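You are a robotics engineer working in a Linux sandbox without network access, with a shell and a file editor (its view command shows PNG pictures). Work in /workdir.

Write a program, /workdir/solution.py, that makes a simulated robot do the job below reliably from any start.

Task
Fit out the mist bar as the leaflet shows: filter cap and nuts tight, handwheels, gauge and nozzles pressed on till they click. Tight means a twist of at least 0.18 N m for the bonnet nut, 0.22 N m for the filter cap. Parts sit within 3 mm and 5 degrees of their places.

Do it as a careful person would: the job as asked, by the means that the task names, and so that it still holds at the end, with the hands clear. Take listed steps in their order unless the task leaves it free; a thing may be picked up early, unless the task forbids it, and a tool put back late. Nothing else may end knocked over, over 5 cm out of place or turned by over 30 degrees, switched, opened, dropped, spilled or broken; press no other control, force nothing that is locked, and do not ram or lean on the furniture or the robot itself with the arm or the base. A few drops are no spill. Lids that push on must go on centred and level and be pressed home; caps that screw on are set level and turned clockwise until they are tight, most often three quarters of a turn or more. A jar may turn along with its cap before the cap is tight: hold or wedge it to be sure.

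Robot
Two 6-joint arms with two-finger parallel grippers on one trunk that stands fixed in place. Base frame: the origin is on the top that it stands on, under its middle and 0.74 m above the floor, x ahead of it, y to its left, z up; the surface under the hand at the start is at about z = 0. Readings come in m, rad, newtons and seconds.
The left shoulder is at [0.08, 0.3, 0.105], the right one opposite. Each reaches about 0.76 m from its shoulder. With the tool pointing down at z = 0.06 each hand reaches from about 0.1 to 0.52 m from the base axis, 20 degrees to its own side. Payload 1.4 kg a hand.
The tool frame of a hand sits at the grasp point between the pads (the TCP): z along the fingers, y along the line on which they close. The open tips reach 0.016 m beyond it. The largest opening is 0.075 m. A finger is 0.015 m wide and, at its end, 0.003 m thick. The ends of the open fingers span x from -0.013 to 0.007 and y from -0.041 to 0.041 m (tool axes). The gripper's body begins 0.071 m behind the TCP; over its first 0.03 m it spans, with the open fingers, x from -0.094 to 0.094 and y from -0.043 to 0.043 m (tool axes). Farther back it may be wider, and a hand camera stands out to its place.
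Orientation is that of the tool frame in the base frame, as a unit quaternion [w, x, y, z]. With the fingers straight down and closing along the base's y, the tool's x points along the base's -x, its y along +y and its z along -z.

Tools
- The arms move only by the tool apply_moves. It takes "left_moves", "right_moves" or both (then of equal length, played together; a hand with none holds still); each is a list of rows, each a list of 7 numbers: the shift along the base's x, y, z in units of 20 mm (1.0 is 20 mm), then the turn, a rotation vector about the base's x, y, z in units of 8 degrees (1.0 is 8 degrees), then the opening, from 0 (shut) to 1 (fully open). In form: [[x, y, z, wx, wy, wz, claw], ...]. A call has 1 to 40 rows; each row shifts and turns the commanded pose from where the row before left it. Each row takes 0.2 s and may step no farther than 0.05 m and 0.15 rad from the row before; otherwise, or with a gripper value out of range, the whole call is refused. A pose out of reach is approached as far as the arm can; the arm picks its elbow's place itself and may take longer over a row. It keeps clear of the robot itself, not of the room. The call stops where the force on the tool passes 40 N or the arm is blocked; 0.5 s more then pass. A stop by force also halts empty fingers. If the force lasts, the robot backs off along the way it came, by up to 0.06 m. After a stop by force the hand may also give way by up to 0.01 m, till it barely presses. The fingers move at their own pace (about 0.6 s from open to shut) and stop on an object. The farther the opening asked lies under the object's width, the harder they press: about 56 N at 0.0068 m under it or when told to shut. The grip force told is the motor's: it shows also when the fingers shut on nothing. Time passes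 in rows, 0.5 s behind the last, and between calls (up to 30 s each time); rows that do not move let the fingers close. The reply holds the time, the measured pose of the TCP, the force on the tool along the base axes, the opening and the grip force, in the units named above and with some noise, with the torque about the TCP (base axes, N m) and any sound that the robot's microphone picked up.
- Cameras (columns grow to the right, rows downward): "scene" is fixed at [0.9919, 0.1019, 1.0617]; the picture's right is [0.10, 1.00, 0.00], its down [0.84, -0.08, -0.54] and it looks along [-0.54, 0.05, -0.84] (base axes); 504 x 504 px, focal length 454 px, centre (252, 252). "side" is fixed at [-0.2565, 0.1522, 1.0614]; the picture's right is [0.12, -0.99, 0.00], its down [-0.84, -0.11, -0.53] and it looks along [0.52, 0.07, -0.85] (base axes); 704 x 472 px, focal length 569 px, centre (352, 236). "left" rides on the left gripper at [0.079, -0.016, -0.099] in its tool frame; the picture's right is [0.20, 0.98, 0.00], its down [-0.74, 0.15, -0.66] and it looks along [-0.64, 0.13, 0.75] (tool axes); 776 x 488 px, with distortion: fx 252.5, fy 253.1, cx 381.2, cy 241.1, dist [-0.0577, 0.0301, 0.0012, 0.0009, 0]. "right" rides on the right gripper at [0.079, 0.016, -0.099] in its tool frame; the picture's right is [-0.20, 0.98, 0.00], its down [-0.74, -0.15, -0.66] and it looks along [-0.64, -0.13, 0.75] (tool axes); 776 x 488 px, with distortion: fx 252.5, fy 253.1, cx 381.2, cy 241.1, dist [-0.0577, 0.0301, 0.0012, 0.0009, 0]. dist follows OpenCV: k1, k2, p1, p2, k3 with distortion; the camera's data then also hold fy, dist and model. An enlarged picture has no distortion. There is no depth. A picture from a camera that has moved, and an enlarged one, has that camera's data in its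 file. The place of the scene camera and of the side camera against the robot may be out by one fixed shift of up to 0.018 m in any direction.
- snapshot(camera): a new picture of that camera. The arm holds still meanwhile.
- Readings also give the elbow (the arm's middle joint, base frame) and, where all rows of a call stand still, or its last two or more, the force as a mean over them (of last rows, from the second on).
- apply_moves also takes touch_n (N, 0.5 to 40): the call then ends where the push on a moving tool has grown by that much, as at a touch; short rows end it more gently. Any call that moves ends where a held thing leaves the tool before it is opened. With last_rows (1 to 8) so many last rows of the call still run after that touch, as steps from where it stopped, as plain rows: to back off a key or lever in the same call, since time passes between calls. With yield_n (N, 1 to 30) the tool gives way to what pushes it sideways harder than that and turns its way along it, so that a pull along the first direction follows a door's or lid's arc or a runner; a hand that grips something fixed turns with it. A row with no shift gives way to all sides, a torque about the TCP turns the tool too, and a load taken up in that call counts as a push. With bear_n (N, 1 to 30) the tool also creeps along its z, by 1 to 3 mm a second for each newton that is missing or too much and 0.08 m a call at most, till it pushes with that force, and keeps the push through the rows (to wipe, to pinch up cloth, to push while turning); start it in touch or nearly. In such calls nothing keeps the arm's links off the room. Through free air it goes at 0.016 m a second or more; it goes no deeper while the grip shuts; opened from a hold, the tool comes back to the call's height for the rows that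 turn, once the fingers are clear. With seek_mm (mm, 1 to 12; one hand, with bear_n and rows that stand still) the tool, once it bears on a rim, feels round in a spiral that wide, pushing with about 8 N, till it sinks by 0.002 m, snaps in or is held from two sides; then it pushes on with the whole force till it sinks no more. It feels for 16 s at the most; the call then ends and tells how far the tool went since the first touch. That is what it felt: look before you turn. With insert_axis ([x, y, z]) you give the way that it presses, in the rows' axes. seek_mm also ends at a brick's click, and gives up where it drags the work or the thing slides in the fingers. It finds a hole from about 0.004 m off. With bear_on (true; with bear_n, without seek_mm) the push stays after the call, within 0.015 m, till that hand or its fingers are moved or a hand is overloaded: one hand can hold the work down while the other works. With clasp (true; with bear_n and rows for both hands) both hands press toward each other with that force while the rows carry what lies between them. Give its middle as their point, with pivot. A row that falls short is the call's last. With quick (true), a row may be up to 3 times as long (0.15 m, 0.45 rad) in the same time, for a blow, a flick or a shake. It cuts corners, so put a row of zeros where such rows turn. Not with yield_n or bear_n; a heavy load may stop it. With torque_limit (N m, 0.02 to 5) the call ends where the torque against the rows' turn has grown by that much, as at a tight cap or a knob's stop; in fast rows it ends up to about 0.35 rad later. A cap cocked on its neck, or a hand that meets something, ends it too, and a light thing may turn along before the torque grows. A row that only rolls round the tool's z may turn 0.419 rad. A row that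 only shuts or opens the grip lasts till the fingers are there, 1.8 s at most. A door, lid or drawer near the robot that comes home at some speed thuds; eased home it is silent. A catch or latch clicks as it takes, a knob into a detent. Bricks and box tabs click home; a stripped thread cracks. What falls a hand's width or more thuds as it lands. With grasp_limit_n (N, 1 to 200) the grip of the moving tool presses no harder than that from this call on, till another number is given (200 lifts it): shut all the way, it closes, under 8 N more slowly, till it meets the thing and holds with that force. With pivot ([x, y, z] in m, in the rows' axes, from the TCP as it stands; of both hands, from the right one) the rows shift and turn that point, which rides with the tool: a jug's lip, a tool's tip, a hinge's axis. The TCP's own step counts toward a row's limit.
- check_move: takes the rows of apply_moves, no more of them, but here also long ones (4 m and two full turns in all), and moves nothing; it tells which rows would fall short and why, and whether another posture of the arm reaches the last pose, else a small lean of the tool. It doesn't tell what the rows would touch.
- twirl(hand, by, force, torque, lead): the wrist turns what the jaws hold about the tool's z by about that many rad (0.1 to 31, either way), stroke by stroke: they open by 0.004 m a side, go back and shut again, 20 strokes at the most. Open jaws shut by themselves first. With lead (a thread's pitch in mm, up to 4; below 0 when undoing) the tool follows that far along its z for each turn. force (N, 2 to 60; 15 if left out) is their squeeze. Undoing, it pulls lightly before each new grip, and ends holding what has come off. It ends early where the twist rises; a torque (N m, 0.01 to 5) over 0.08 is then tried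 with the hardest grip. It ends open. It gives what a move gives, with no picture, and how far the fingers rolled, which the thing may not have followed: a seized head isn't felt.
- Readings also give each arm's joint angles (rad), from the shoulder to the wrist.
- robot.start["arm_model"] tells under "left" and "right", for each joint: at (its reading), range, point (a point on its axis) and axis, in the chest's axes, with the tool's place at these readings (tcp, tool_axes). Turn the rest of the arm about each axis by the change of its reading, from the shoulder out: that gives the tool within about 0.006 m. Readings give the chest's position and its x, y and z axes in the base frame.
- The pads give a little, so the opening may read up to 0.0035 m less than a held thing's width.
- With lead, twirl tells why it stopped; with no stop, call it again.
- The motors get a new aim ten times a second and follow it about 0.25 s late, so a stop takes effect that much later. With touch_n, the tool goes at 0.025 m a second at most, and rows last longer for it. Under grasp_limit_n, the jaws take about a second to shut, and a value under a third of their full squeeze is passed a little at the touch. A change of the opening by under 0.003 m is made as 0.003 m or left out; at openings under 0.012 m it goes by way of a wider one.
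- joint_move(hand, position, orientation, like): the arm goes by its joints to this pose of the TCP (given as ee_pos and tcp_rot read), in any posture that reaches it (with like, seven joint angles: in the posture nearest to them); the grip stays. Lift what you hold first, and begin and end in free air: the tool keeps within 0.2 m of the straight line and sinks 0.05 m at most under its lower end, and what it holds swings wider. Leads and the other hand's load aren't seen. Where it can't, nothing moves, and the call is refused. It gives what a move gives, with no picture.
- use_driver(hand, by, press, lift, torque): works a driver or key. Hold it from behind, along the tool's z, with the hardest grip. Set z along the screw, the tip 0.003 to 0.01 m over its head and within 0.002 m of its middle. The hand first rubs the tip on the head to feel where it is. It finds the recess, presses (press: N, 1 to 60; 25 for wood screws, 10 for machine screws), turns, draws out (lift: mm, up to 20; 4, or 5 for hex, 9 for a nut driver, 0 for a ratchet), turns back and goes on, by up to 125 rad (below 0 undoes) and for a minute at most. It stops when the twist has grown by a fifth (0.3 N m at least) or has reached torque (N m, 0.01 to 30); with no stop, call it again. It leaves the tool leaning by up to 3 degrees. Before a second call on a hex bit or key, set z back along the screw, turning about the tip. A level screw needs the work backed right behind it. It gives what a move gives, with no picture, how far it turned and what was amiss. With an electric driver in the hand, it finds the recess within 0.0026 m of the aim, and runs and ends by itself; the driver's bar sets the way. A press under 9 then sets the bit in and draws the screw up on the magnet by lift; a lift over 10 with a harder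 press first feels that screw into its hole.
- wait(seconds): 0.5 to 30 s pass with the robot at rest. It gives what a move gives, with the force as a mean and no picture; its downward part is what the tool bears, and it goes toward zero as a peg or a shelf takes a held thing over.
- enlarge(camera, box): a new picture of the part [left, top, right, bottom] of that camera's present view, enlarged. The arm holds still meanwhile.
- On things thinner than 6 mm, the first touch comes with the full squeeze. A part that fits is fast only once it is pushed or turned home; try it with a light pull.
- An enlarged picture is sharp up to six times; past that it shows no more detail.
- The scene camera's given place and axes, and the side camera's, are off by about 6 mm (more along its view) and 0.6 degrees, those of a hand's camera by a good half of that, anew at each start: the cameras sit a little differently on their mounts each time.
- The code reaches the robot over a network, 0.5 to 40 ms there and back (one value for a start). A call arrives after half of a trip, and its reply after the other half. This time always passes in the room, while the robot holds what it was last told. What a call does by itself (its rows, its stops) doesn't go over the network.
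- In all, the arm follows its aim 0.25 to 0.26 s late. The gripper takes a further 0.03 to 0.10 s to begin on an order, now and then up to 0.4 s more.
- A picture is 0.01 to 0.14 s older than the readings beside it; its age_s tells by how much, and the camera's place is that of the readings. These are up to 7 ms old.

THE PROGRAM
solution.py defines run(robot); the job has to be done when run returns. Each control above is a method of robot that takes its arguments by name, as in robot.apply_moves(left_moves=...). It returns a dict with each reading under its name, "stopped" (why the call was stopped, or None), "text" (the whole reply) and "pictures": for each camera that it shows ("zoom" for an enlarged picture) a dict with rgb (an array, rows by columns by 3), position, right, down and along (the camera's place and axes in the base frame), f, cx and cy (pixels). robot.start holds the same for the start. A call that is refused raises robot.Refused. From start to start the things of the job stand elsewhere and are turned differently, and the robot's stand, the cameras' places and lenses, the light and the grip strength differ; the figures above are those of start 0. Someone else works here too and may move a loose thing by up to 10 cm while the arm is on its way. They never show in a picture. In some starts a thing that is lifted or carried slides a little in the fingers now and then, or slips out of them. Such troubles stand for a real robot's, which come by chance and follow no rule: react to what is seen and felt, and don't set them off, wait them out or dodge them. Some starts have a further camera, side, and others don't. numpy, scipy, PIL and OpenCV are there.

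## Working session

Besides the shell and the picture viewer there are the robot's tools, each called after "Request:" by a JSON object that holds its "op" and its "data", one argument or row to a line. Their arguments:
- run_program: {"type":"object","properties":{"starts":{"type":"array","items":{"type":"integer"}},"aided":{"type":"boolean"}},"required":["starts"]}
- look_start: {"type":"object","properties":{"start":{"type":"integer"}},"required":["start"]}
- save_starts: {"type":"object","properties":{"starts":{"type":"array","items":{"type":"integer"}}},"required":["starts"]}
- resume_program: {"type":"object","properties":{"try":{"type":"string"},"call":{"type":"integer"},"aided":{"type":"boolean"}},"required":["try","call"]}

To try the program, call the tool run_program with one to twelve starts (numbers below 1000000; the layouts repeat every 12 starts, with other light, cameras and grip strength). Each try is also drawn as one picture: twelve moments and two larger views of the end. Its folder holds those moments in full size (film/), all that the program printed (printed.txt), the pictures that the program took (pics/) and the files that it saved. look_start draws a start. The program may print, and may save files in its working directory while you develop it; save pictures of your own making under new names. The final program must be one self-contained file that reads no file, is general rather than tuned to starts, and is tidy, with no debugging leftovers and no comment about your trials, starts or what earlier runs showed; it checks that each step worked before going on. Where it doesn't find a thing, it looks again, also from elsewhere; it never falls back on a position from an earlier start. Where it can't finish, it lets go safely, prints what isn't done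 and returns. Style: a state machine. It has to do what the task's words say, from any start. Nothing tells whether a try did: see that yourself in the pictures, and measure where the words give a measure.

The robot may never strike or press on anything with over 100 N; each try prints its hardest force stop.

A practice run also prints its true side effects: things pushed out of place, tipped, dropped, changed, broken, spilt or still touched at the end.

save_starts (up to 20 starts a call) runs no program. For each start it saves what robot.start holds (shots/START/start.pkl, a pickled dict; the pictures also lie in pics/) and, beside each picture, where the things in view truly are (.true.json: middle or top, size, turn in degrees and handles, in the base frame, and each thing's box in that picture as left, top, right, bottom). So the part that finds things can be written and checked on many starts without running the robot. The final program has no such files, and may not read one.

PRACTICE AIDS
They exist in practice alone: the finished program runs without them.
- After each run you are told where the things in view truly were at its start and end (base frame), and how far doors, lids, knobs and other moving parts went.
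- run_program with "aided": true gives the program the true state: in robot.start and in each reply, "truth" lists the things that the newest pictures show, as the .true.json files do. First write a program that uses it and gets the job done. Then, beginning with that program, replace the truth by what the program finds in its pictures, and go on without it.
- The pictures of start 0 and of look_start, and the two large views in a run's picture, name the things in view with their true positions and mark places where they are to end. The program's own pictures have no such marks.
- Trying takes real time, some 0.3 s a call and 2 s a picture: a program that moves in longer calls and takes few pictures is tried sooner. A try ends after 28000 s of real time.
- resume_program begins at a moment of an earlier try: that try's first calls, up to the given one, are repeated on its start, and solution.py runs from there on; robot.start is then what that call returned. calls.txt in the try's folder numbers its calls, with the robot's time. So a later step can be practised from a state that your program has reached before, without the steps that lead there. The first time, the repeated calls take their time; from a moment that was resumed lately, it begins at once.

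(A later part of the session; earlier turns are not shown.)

```bash
cd /workdir; wc -l src/*.py; ls dev runs | head -120
```

```text
    88 src/a_geom.py
   162 src/b_solids.py
   113 src/c_models.py
   260 src/d_view.py
    79 src/e_kin.py
    98 src/f_room.py
   270 src/g_arm.py
   365 src/h_find.py
    99 src/i_plan.py
   240 src/j_grasp.py
   117 src/k_survey.py
   579 src/l_job.py
  2470 total
dev:
__pycache__
bar.pkl
bar2.pkl
barmodel.py
bars.pkl
cal.pkl
cam.py
ckpt.py
drive.py
e1.py
e2.py
e3.py
ed.py
exp.py
exp2.py
exp_nut.py
exp_ring.py
id8.pkl
items.py
kin.py
lag.py
lg.sh
lib.py
mkscenes.py
rect.py
rep.py
scene0.pkl
scene1.pkl
scene10.pkl
scene11.pkl
scene2.pkl
scene3.pkl
scene4.pkl
scene5.pkl
scene6.pkl
scene7.pkl
scene8.pkl
scene9.pkl
see.py
shapes.py
sol_exp1.py
spy.py
src_ctx6
src_ctx7
sv.py
sv2.py
sv3.py
t1.py
t10.py
t11.py
t12.py
t13.py
t14.py
t15.py
t16.py
t17.py
t18.py
t19.py
t2.py
t20.py
t21.py
t22.py
t23.py
t24.py
t25.py
t26.py
t27.py
t28.py
t29.py
t3.py
t30.py
t31.py
t32.py
t33.py
t34.py
t35.py
t36.py
t4.py
t40.py
t41.py
t42.py
t43.py
t44.py
t45.py
t46.py
t47.py
t5.py
t6.py
t7.py
t8.py
t9.py
topview.py

runs:
002_start0
003_start0
004_start0
005_start0
006_start0
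007_start0
008_start0
008_start3
008_start8
009_start0
009_start3
010_start3
011_start3
012_start11
012_start3
013_start0
013_start5
014_start1
014_start11
014_start2
014_start4
014_start7
014_start8
015_start3
015_start9
```

```bash
cd /workdir; cat src/l_job.py
```

```text
# ---------------------------------------------------------------- the job

SQUEEZE = {SCREEN: 25, RING: 25}
FIRMEST = {"lay": 12, "screw": 4, "press": 32}
PITCH, STROKE = 2 * MM, 30 * DEG


class Job:
    """The state machine. Each state does one thing, checks it, and returns the state to go on with."""

    def __init__(self, robot):
        self.robot, self.scene = robot, Scene(robot)
        self.survey, self.chance = Survey(self.scene), np.random.default_rng(2)
        self.todo, self.undone, self.tries = [list(step) for step in STEPS], [], collections.Counter()
        self.move = self.seat = self.tool = None
        self.slip, self.felt = np.eye(4), False
        self.level, self.turned, self.ahead, self.sweep, self.twists = 0.0, 0.0, 0.0, 0.0, []

    def run(self):
        state = self.look_round
        while state:
            try:
                state = state()
            except self.robot.Refused:
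                state = self.choose if self.may("refusal", 4) else self.finish if state != self.finish else None

    def may(self, what, most):
        """Counts a try at something for the present seat, and tells whether it is still within bounds."""
        self.tries[self.seat, what] += 1
        return self.tries[self.seat, what] <= most

    # ------------------------------------------------------------ what to do next

    def look_round(self):
        if not (self.survey.find_bar() and self.survey.calibrate()):
            return self.look_round if self.may("survey", 1) else self.finish
        for count in range(12):
            if count >= 4 and self.survey.complete():
                break
            self.survey.look_further()
        note('known', count, [(k.name, len(self.scene.all_of(k))) for k in FIXTURES + PARTS if len(self.scene.all_of(k)) != k.count])  #D
        self.scene.floor = 0
        return self.choose

    def choose(self):
        scene = self.scene
        if any(arm.held for arm in scene.arms):
            return self.set_aside
        self.todo = [step for step in self.todo if step]
        if not self.todo:
            return self.finish
        self.seat = max(self.todo[0], key=lambda seat: min(norm((scene.bar @ seat.pose)[:3, 3] - shoulder(side)) for side in SIDES))
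        self.move = plan_move(scene, self.seat, self.chance)
        if self.move is None:
            note('no move for', self.seat.kind.name, [t.middle * 1e3 for t in scene.all_of(self.seat.kind)])  #D
            return self.fetch
        m = self.move  #D
        note('MOVE', m.thing.kind.name, m.thing.middle * 1e3, m.arm.side, 'tilt', m.pick.grasps.tilt[m.grasp] / DEG, 'h', m.pick.grasps.pinch[m.grasp] * 1e3, 'skew', m.pick.skew / DEG, 'cost', m.cost, 'seat' if m.seat else 'table', (m.seat or m.put).pose[:3, 3] * 1e3)  #D
        return self.approach if self.may("move", 12) else self.give_up

    def search(self):
        """Looks for a part that is missing, or more closely at those for which there is no grasp."""
        scene, kind = self.scene, self.seat.kind
        if not self.may("search", 16):
            return self.give_up
        count, known = self.tries[self.seat, "search"], scene.all_of(kind)
        if count > 3:
            scene.astray.add(kind)
        if count % 6 == 0:
            scene.unseen = np.maximum(scene.unseen, 0.6)
        self.survey.look_further(np.array([known[count // 2 % len(known)].middle]) if known and count % 2 else None)
        return self.choose

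    def give_up(self):
        """Leaves out the present seat, and what would have to go on top of it."""
        left = [seat for step in self.todo for seat in step if norm(seat.pose[:2, 3] - self.seat.pose[:2, 3]) < MM]
        note('GIVE UP', [seat.kind.name for seat in left])  #D
        self.undone += left
        self.todo = [[seat for seat in step if seat not in left] for step in self.todo]
        return self.choose

    def finish(self):
        for arm in self.scene.arms:
            if arm.held:
                arm.grip(OPEN)
                arm.held = None
            self.park(arm)
        left = self.undone + [seat for step in self.todo for seat in step]
        print("Not done: " + ", ".join(seat.kind.name for seat in left) if left else "All parts are fitted.")

    def park(self, arm):
        return np.abs(arm.joints - PARKED).max() < 0.15 or Room(self.scene, arm).travel(PARKED)

    def hover(self, arm, tool):
        """Takes the tool to a pose by a free way."""
        joints, inside = solve_joints(arm.side, tool)
        return inside > 0 and Room(self.scene, arm).travel(joints, rest=3)

    # ------------------------------------------------------------ drawing far things nearer

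    def fetch(self):
        """Brings the shut fingers over a part that is out of their reach."""
        scene = self.scene
        for thing in sorted(scene.all_of(self.seat.kind), key=lambda thing: -thing.sightings):
            if thing.sightings and min(norm(thing.middle - shoulder(side)) for side in SIDES) > 0.6:
                self.move = draw = Draw(scene, thing)
                note('DRAW', thing.kind.name, thing.middle * 1e3, draw.possible, draw.way * 1e3, 'slope', math.asin(-draw.tool[2, 2]) / DEG, (carry(draw.tool, TIP) - thing.middle) * 1e3)  #D
                if draw.possible and self.may("draw", 8):
                    self.park(scene.other(draw.arm))
                    draw.arm.grip(0, grasp_limit_n=20)
                    if self.hover(draw.arm, shifted(draw.tool, 0.025 * UP)):
                        return self.draw
        return self.search

    def draw(self):
        """Presses lightly on the part or its rack, draws it nearer, and looks how far it has come."""
        scene, draw = self.scene, self.move
        arm, thing, before = draw.arm, draw.thing, draw.thing.middle
        if not scene.find_again(scene.look(arm, before, 0.06), thing):
            return self.look_back
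        if norm(thing.middle - before) > 0.012:
            return self.choose
        tool, before, pose = shifted(draw.tool, thing.middle - before), thing.middle, thing.pose
        arm.go(shifted(tool, 8 * MM * UP), 0.006, rest=3)
        arm.nudge(TIP, carry(tool, TIP), MM)
        arm.dip(TIP, carry(arm.pose, TIP)[2] - carry(tool, TIP)[2] + 8 * MM)
        note('on it', (carry(arm.pose, TIP) - before) * 1e3)  #D
        shot(scene.look(arm, before, 0.06), 'draw', [thing])  #D
        for way in (0, draw.way / 2, draw.way / 2):
            arm.go(shifted(arm.pose, way), 0.004, free=False, push=pushing(carry(arm.pose, TIP) + way, draw.force))
            note('drawn', (carry(arm.pose, TIP) - before) * 1e3, arm.exerted()[:3])  #D
            shot(scene.look(arm, before, 0.06), 'draw', [thing])  #D
        came = (carry(arm.pose, TIP) - carry(tool, TIP)) * [1, 1, 0]
        arm.follow(free=False, rest=0)
        arm.go(shifted(arm.pose, 0.04 * UP), 0.008, free=False)
        view = scene.look(arm, before + came / 2, 0.09)
        for part in (1, 0.5, 0):
            thing.pose = shifted(pose, came * part)
            if scene.find_again(view, thing):
                note('came', (thing.middle - before) * 1e3, 'of', came * 1e3)  #D
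                if draw.rack:
                    moved = (thing.middle - before) * [1, 1, 0]
                    draw.rack.pose, draw.rack.drawn = shifted(draw.rack.pose, moved), draw.rack.drawn + moved
                return self.choose
        scene.astray.add(thing.kind)
        return self.look_back

    # ------------------------------------------------------------ picking up

    def approach(self):
        move = self.move
        self.tool = move.pick.tool(move.grasp)
        self.park(self.scene.other(move.arm))
        move.arm.opening = move.pick.opening
        if self.hover(move.arm, shifted(self.tool, RISE * UP)):
            return self.aim
        move.thing.failures.append((move.arm, self.tool))
        return self.choose

    def aim(self):
        """Measures the part and its neighbours from above it, and checks that the grasp is still a good one."""
        scene, move = self.scene, self.move
        arm, thing, planned = move.arm, move.thing, move.pick.tool(move.grasp)
        for count in range(3):
            view = scene.look(arm, thing.middle, 0.075)
            found = scene.find_again(view, thing)
            shot(view, 'pick', [thing])  #D
            if not found:
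                thing.failures.append((arm, planned))
                return self.look_back
            if count == 0:
                scene.notice(view, sure=thing)
            wanted = levelled(thing.pose) @ inverse(move.pick.pose) @ planned
            note('seen', (wanted - planned)[:3, 3] * 1e3, 'blur', thing.blur * 1e3, 'arm off', step_between(shifted(wanted, RISE * UP), arm.pose) * 1e3)  #D
            if norm(step_between(planned, wanted) * [1, 1, 1, 0.1, 0.1, 0.1]) > 0.012 or not move.pick.allows(scene, thing, wanted):
                return self.choose
            self.tool = arm.unswung(wanted, (0, 0, 0.009))
            if self.tool is not wanted:
                break
            arm.go(shifted(wanted, RISE * UP), rest=3)
        return self.reach_ring if thing.kind is RING else self.reach

    def look_back(self):
        """Looks round for a part that isn't where it was."""
        scene, arm, thing = self.scene, self.move.arm, self.move.thing
        note('NOT THERE')  #D
        thing.blur, thing.sightings = 0.01, 0
        scene.notice(scene.look(arm))
        if thing in scene.loose and len(thing.failures) > 2:
            scene.loose.remove(thing)
        scene.miss(thing.middle)
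        self.survey.look_further(np.array([thing.middle]))
        return self.choose

    def reach(self):
        """Brings the open fingers down round the part."""
        arm, above = self.move.arm, shifted(self.tool, 0.8 * RISE * UP)
        arm.follow((arm.line_to(above), 0.012), (arm.line_to(self.tool, above), 0.008))
        note('down', step_between(self.tool, arm.pose) * 1e3)  #D
        if arm.pose[2, 3] - self.tool[2, 3] > 1.5 * MM:
            arm.dip(np.zeros(3), arm.pose[2, 3] - self.tool[2, 3])
            note('down', step_between(self.tool, arm.pose) * 1e3)  #D
        return self.grasp if arm.pose[2, 3] - self.tool[2, 3] < 3.5 * MM else self.missed

    def reach_ring(self):
        """Brings one fingertip down inside the ring and one outside it, till they stand on what it lies on."""
        scene, move = self.scene, self.move
        arm, ring = move.arm, move.thing
        for aside in np.array([0.6, -0.4, 1.6]) * MM:
            arm.go(shifted(self.tool, 9.5 * MM * UP), 0.01, rest=3)
            before = ring.middle
            scene.find_again(scene.look(arm, ring.middle, 0.045), ring)
            self.tool = shifted(self.tool, ring.middle - before)
            out = unit((carry(self.tool, CORNER) - ring.middle) * [1, 1, 0])
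            ground = carry(self.tool, CORNER) + aside * out
            arm.nudge(CORNER, ground + 4.5 * MM * UP, 0.4 * MM)
            arm.dip(CORNER, carry(arm.pose, CORNER)[2] - ground[2] + 3 * MM)
            note('ring tip', (carry(arm.pose, CORNER) - ground) @ np.c_[out, np.cross(UP, out), UP] * 1e3)  #D
            shot(scene.look(arm, ring.middle, 0.045), 'tip', [ring])  #D
            if carry(arm.pose, CORNER)[2] < ground[2] + 3.3 * MM:
                return self.grasp
        return self.missed

    def grasp(self):
        """Shuts the fingers, lifts the part and checks that it has come along."""
        scene, move = self.scene, self.move
        arm, thing, grasps, tool = move.arm, move.thing, move.pick.grasps, move.arm.pose
        arm.grip(0, grasp_limit_n=SQUEEZE.get(thing.kind, 55))
        width = grasps.width[move.grasp]
        note('gap', arm.gap * 1e3, 'width', width * 1e3, 'force', arm.reply[arm.side + '_grasp_force'], step_between(tool, arm.pose) * 1e3)  #D
        if abs(arm.gap + 1.2 * MM - width) > min(4 * MM, 0.4 * width) + 0.012 * abs(move.pick.skew):
            return self.missed
        seen, planned, pinch = inverse(tool) @ levelled(thing.pose), grasps.in_tool[move.grasp], grasps.pinch[move.grasp]
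        axis = planned[:3, 2] if move.pick.skew else unit(seen[:3, 2] * [1, 0, 1])
        place = carry(seen, pinch) * [1, 0, 1] + carry(planned, pinch) * [0, 1, 0]
        thing.in_tool = frame(turn_onto(planned[:3, 2], axis) @ planned[:3, :3], place) @ frame(None, -pinch)
        thing.planned, thing.width, arm.held = planned, min(arm.gap, width), thing
        scene.loose.remove(thing)
        arm.go(shifted(arm.pose, RISE * UP), 0.012, free=False)
        self.slip = np.eye(4)
        if self.sight() or self.holds():
            return self.bring
        arm.held = None
        scene.loose.append(thing)
        return self.missed

    def holds(self):
        arm = self.move.arm
        return arm.gap > min(0.6 * arm.held.width, 6 * MM)

    def missed(self):
        move = self.move
        note('MISSED')  #D
        move.thing.failures.append((move.arm, self.tool))
        move.arm.grip(move.pick.opening)
        move.arm.go(shifted(move.arm.pose, max((self.tool - move.arm.pose)[2, 3] + RISE, 0) * UP), 0.012, free=False)
        found = self.scene.find_again(self.scene.look(move.arm, move.thing.middle, 0.075), move.thing)
        if not found:
            self.scene.astray.add(move.thing.kind)
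        return self.choose if found else self.look_back

    def lost(self):
        """Looks for a part that has left the fingers."""
        scene, arm, thing = self.scene, self.move.arm, self.move.thing
        note('LOST', arm.gap * 1e3)  #D
        places = np.array([thing.middle, arm.pose[:3, 3]]) * [1, 1, 0]
        arm.held = None
        arm.follow(free=False, rest=0)
        scene.astray.add(thing.kind)
        for place in np.linspace(*places, 4):
            scene.miss(place, 0.16)
        self.survey.look_further(places[1:])
        self.survey.look_further()
        return self.choose

    # ------------------------------------------------------------ carrying

    def goal(self):
        """The pose in which the held part is to end, as the arm's own readings have it."""
        move = self.move
        return self.slip @ self.scene.bar @ move.seat.pose if move.seat else move.put.pose

    def foot(self):
        """Where the held part's foot is against its goal, and how its axis leans."""
        part = inverse(self.goal()) @ self.move.arm.pose @ self.move.thing.in_tool
        return np.r_[part[:3, 3], part[:2, 2]]

    def tool_for(self, height, like=None):
        """The pose of the tool, near another, that holds the part in line over its goal with its foot so much higher."""
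        goal, in_tool = shifted(self.goal(), height * UP), self.move.thing.in_tool
        part = (self.move.arm.pose if like is None else like) @ in_tool
        return frame(turn_onto(part[:3, 2], goal[:3, 2]) @ part[:3, :3], goal[:3, 3]) @ inverse(in_tool)

    def sight(self, seat=None):
        """Measures the held part, and the post of a seat, in one picture. Tells whether the part is there."""
        scene, move = self.scene, self.move
        points = carry(move.arm.pose @ move.thing.in_tool, move.thing.kind.skin.points)
        if seat:
            points = np.r_[points, [carry(self.goal(), (min(seat.entry - 0.035, 0.03) - seat.home) * UP)]]
        view = scene.look(move.arm, points, 0.014, slip=self.slip)
        seen = self.holds() and scene.see_held(view)
        if seat and scene.see_seat(view, seat):
            self.slip = view.slip
        note('sight', self.foot() * 1e3 if seat else '', truth_of(self))  #D
        return seen

    def slid(self):
        """Tells whether the part sits so differently in the fingers that the way to put it has to be chosen anew."""
        thing = self.move.thing
        return norm(carry(thing.in_tool, thing.kind.middle) - carry(thing.planned, thing.kind.middle)) > 4 * MM or (
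            angle_between(thing.in_tool[:3, 2], thing.planned[:3, 2]) > 6 * DEG)

    def bring(self):
        """Carries the part to above its goal."""
        scene, move = self.scene, self.move
        arm, seat, thing = move.arm, move.seat, move.thing
        if not self.may("carry", 24):
            return self.set_aside
        if self.slid():
            room = Room(scene, arm)
            move.put = seat_station(room, seat) if seat else Station(room, thing.kind, move.put.pose, 0.01)
            move.grasp, thing.planned = 0, thing.in_tool
            note('slid: cost', move.put.best[0])  #D
            if np.isinf(move.put.best[0]):
                return self.set_aside
        self.slip = np.eye(4)
        lift = (move.put.pose - self.goal())[2, 3] + move.put.rise - 3 * MM
        there = self.hover(arm, self.tool_for(lift, move.put.tool(move.grasp)))
        if not self.holds():
            return self.lost
        if not there:
            thing.failures.append((arm, self.tool))
            return self.set_aside
        if not seat:
            return self.put_down
        view = scene.look(arm)
        fit = scene.see_bar(view)
        self.slip = view.slip
        note('bar', fit and round(fit.match, 2), fit and round(fit.points), 'slip', (self.goal() - scene.bar @ seat.pose)[:3, 3] * 1e3)  #D
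        return self.align

    def set_aside(self):
        """Chooses a place on the table for a held part that can't go to its goal."""
        scene, move = self.scene, self.move
        arm, thing = move.arm, move.thing
        note('SET ASIDE')  #D
        if not self.may("set aside", 6):
            return self.finish
        as_held = frame((arm.pose @ thing.in_tool)[:3, :3])
        as_held[2, 3] = MM - carry(as_held, thing.kind.skin.points)[:, 2].min()
        thing.pose = arm.pose @ thing.in_tool
        for rests in (thing.kind.rests, [as_held]):
            places = free_places(scene, thing, rests, self.chance, 30)
            stations = [Station(Room(scene, arm), thing.kind, pose, 0.01) for pose, _ in places]
            move.put = min(stations, key=lambda station: station.best[0], default=move.put)
            if stations and np.isfinite(move.put.best[0]):
                move.seat, move.grasp, thing.planned = None, 0, thing.in_tool
                self.tries[self.seat, "carry"] = 0
                return self.bring
        return self.finish

    def put_down(self):
        """Sets the part on the table."""
        scene, move = self.scene, self.move
        arm, thing = move.arm, move.thing
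        self.sight()
        if not self.holds():
            return self.lost
        if self.slid():
            return self.bring
        arm.go(self.tool_for(-0.5 * MM), 0.006, free=False)
        if (arm.pose @ thing.in_tool - self.goal())[2, 3] > MM:
            arm.dip(thing.in_tool[:3, 3], (arm.pose @ thing.in_tool - self.goal())[2, 3])
        thing.pose = shifted(levelled(move.put.pose), (arm.pose @ thing.in_tool - self.goal())[:3, 3] * [1, 1, 0])
        thing.failures, thing.blur, thing.level = [], 3 * MM, thing.middle[2]
        scene.loose.append(thing)
        self.let_go()
        if scene.find_again(scene.look(arm, thing.middle, 0.075), thing):
            return self.choose
        scene.astray.add(thing.kind)
        return self.look_back

    def let_go(self):
        arm = self.move.arm
        arm.follow(free=False, rest=0)
        arm.grip(self.move.put.opening)
        arm.held = None
        arm.go(shifted(arm.pose, self.move.put.rise * UP), 0.012, free=False)

    # ------------------------------------------------------------ fitting

    def align(self):
        """Brings the part's foot over the mouth of its seat."""
        move = self.move
        arm, seat, mouth = move.arm, move.seat, move.seat.entry - move.seat.home
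        for _ in range(6):
            seen = self.sight(seat)
            if not self.holds():
                return self.lost
            if self.slid() or not seen and not self.may("blind", 3):
                arm.go(shifted(arm.pose, max(seat.over - seat.home + 0.012 - self.foot()[2], 0) * UP), 0.01)
                return self.bring if seen else self.set_aside
            foot = self.foot()
            off, lean, height = norm(foot[:2]), norm(foot[3:]), foot[2] - mouth
            if seen and off < 3.5 * MM and lean < 2 * DEG and 2 * MM < height < 9 * MM:
                break
            level = mouth + 5 * MM if off < 3.5 * MM or seat.over == seat.entry else max(foot[2], mouth + 5 * MM)
            arm.go(arm.unswung(self.tool_for(level), move.thing.in_tool[:3, 3]), 0.008, rest=3)
        return self.lay_ring if seat.kind is RING else self.enter

    def enter(self):
        """Aims the foot finely and lowers it into the mouth."""
        move = self.move
        arm, seat, foot = move.arm, move.seat, move.thing.in_tool[:3, 3]
        mouth, misses = seat.entry - seat.home, self.tries[self.seat, "enter"]
        aside = 1.5 * MM * (misses > 1) * rot_z(2.4 * misses)[0]
        arm.nudge(foot, carry(self.goal(), (mouth - MM) * UP + aside), 0.5 * MM)
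        note('nudged', self.foot() * 1e3)  #D
        for _ in range(2):
            arm.dip(foot, self.foot()[2] - mouth + 5.5 * MM)
            note('dipped', self.foot() * 1e3, 'depth', (mouth - self.foot()[2]) * 1e3)  #D
            if self.foot()[2] < mouth - 2.3 * MM:
                return self.push_home
        self.sight(seat)  #D
        arm.dip(foot, self.foot()[2] - mouth - 6 * MM)
        if self.may("enter", 12) and misses % 4 < 3:
            return self.align
        arm.go(self.tool_for(move.put.rise), 0.01)
        return self.set_aside

    def lay_ring(self):
        """Hooks the ring's far side over the neck, draws it into the middle and lets it slide down."""
        move = self.move
        arm, seat, ring = move.arm, move.seat, move.thing
        mouth, centre = seat.entry - seat.home, ring.in_tool[:3, 3]
        far = unit((carry(arm.pose, centre) - carry(arm.pose, CORNER)) * [1, 1, 0])
        level = self.tool_for(mouth + 7 * MM)
        pivot = carry(level, CORNER)
        arm.go(frame(rot_vec(np.cross(UP, far) * 4 * DEG), pivot + far * MM) @ shifted(level, -pivot), 0.008, rest=3)
        arm.nudge(centre, carry(self.goal(), mouth * UP) + far * MM, 0.4 * MM)
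        note('ring over', self.foot() * 1e3, 'far', far @ self.goal()[:3, :3], truth_of(self))  #D
        arm.dip(CORNER, carry(arm.pose, CORNER)[2] - self.goal()[2, 3] - mouth)
        note('ring down', self.foot() * 1e3, 'tip', (carry(arm.pose, CORNER)[2] - self.goal()[2, 3] - mouth) * 1e3)  #D
        self.sight(seat)  #D
        arm.nudge(centre, carry(self.goal(), self.foot()[2] * UP), 0.4 * MM)
        self.sight(seat)  #D
        self.let_go()
        ring.pose, self.felt = self.scene.bar @ seat.pose, False
        return self.inspect

    def push_home(self):
        """Takes the part down its seat, and pushes harder while it sticks."""
        arm, seat, force = self.move.arm, self.move.seat, 0
        self.slip = shifted(self.slip, self.goal()[:3, :2] @ self.foot()[:2])
        arm.heard = ""
        for _ in range(30):
            height = self.foot()[2]
            step = 3 * MM if force else np.clip(height - 2 * MM, 4 * MM, 0.012)
            arm.go(self.tool_for(height - step), 0.005, free=False, push=pushing(self.goal()[:3, 3], force))
            note('F', force, self.foot() * 1e3, arm.exerted()[:3], arm.heard)  #D
            force += 4 * (height - self.foot()[2] < 0.4 * step)
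            if "snap" in arm.heard or self.foot()[2] < -0.01 or force > FIRMEST[seat.fixing]:
                break
        if seat.fixing == "screw":
            return self.start_thread
        self.felt = "snap" in arm.heard or seat.fixing == "lay" and self.foot()[2] < 2 * MM
        return self.release

    def start_thread(self):
        """Finds how far the hand can turn about the seat's axis."""
        self.level, self.turned, self.twists = self.foot()[2], 0.0, []
        room, axis = Room(self.scene, self.move.arm), frame(None, self.goal()[:3, 3])
        tools = axis @ frames(turns(2, np.outer([-1, 1], SPINS[1:23])), np.zeros(3)) @ inverse(axis) @ self.tool_for(0)
        self.ahead, behind = SPINS[np.cumprod(tool_costs(room, tools, self.move.put.opening, self.level) < 9, 1).sum(1)]
        self.sweep = max(self.ahead + behind, 20 * DEG)
        note('thread', self.level * 1e3, 'ahead', self.ahead / DEG, 'sweep', self.sweep / DEG)  #D
        return self.screw

    def turn(self, angle, pace, **options):
        """Turns the tool clockwise about the seat's axis, at the height that the thread gives. Returns how far it went."""
        arm, axis, before = self.move.arm, frame(None, self.goal()[:3, 3]), self.move.arm.pose
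        tool = self.tool_for(max(self.level - PITCH * self.turned / (2 * math.pi), 0))
        angles = np.linspace(0, -angle, 2 + int(abs(angle) / (2 * DEG)))
        arm.follow((solve_joints(arm.side, axis @ frames(turns(2, angles), np.zeros(3)) @ inverse(axis) @ tool)[0], pace), **options)
        went = angle - wrap(angle + step_between(before, arm.pose)[5])
        self.ahead -= went
        return went

    def twist(self, angle):
        """Turns the gripped part, and returns by how much the twist then exceeds that of the free thread."""
        arm = self.move.arm
        went = self.turn(angle, 0.04, free=False, push=pushing(self.goal()[:3, 3], 3))
        self.turned += went
        self.twists.append(arm.wrench[5])
        note('twist', angle / DEG, 'went', went / DEG, 'sum', self.turned / DEG, self.foot() * 1e3, 'read', arm.wrench[5], arm.heard, truth_of(self))  #D
        return arm.wrench[5] - (np.median(self.twists[:-1]) if len(self.twists) > 3 else 0.05)

    def wind_back(self, angle):
        """Takes a new grip on the part, further back."""
        arm = self.move.arm
        arm.follow(free=False, rest=0)
        arm.grip(self.move.put.opening)
        self.turn(-angle, FAST)
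        arm.grip(0, grasp_limit_n=55)

    def screw(self):
        """One short stroke, clockwise."""
        if self.ahead < 15 * DEG:
            self.wind_back(self.sweep - self.ahead)
        if not self.holds() or self.turned > 12 * math.pi or not self.may("stroke", 400):
            self.felt = False
            return self.release
        return self.tighten if self.twist(min(self.ahead, STROKE)) > 0.2 else self.screw

    def tighten(self):
        """Checks with a fresh grip that the part is tight."""
        self.wind_back(max(25 * DEG - self.ahead, 0))
        self.felt = self.holds() and self.twist(18 * DEG) > 0.28
        return self.release if self.felt else self.screw

    def release(self):
        move = self.move
        move.thing.pose = shifted(self.scene.bar @ move.seat.pose, max(self.foot()[2], 0) * UP * (not self.felt))
        self.let_go()
        return self.inspect

    def inspect(self):
        """Looks whether the part sits at its home."""
        scene, move = self.scene, self.move
        seat, thing = move.seat, move.thing
        view = scene.look(move.arm, carry(self.goal(), [(0, 0, thing.kind.height), (0, 0, 0.02 - seat.home)]), 0.03, slip=self.slip)
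        scene.loose.append(thing)
        if scene.see_seat(view, seat):
            self.slip = view.slip
        scene.loose.remove(thing)
        seen = scene.see_fitted(view, thing)
        part = inverse(scene.bar @ seat.pose) @ thing.pose
        note('INSPECT', thing.kind.name, 'felt', self.felt, 'seen', seen, part[:3, 3] * 1e3, part[:2, 2] / DEG, truth_of(self))  #D
        in_line = norm(part[:2, 3]) < 4 * MM and norm(part[:2, 2]) < 9 * DEG
        if seat.kind is RING:
            return self.accept if seen and in_line and part[2, 3] < 0.012 else self.loosen
        doubted = seen and (part[2, 3] > 3 * MM or not in_line) and seat.fixing != "press" and self.may("doubt", 2)
        return self.accept if self.felt and not doubted else self.retake if in_line else self.loosen

    def accept(self):
        seat, thing = self.move.seat, self.move.thing
        note('FITTED', thing.kind.name)  #D
        thing.pose = seat.pose
        self.scene.fitted.append(thing)
        self.todo[0].remove(seat)
        return self.choose

    def retake(self):
        """Takes hold again of a part that stands on its seat but isn't home."""
        move = self.move
        arm, thing = move.arm, move.thing
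        if not self.may("retake", 4):
            self.scene.loose.append(thing)
            return self.give_up
        thing.in_tool = thing.planned
        arm.go(self.tool_for(max(thing.pose[2, 3] - move.seat.home, 0)), 0.008, rest=3)
        arm.grip(0, grasp_limit_n=SQUEEZE.get(thing.kind, 55))
        arm.held = thing
        return self.push_home if self.holds() else self.lost

    def loosen(self):
        """Counts a part that has missed its seat among the loose things again."""
        scene, thing = self.scene, self.move.thing
        note('LOOSEN')  #D
        thing.level, thing.failures = thing.middle[2], []
        scene.loose.append(thing)
        scene.astray.add(thing.kind)
        return self.choose if scene.find_again(scene.look(self.move.arm, thing.middle, 0.075, slip=self.slip), thing) else self.look_back


def run(robot):
    Job(robot).run()
```

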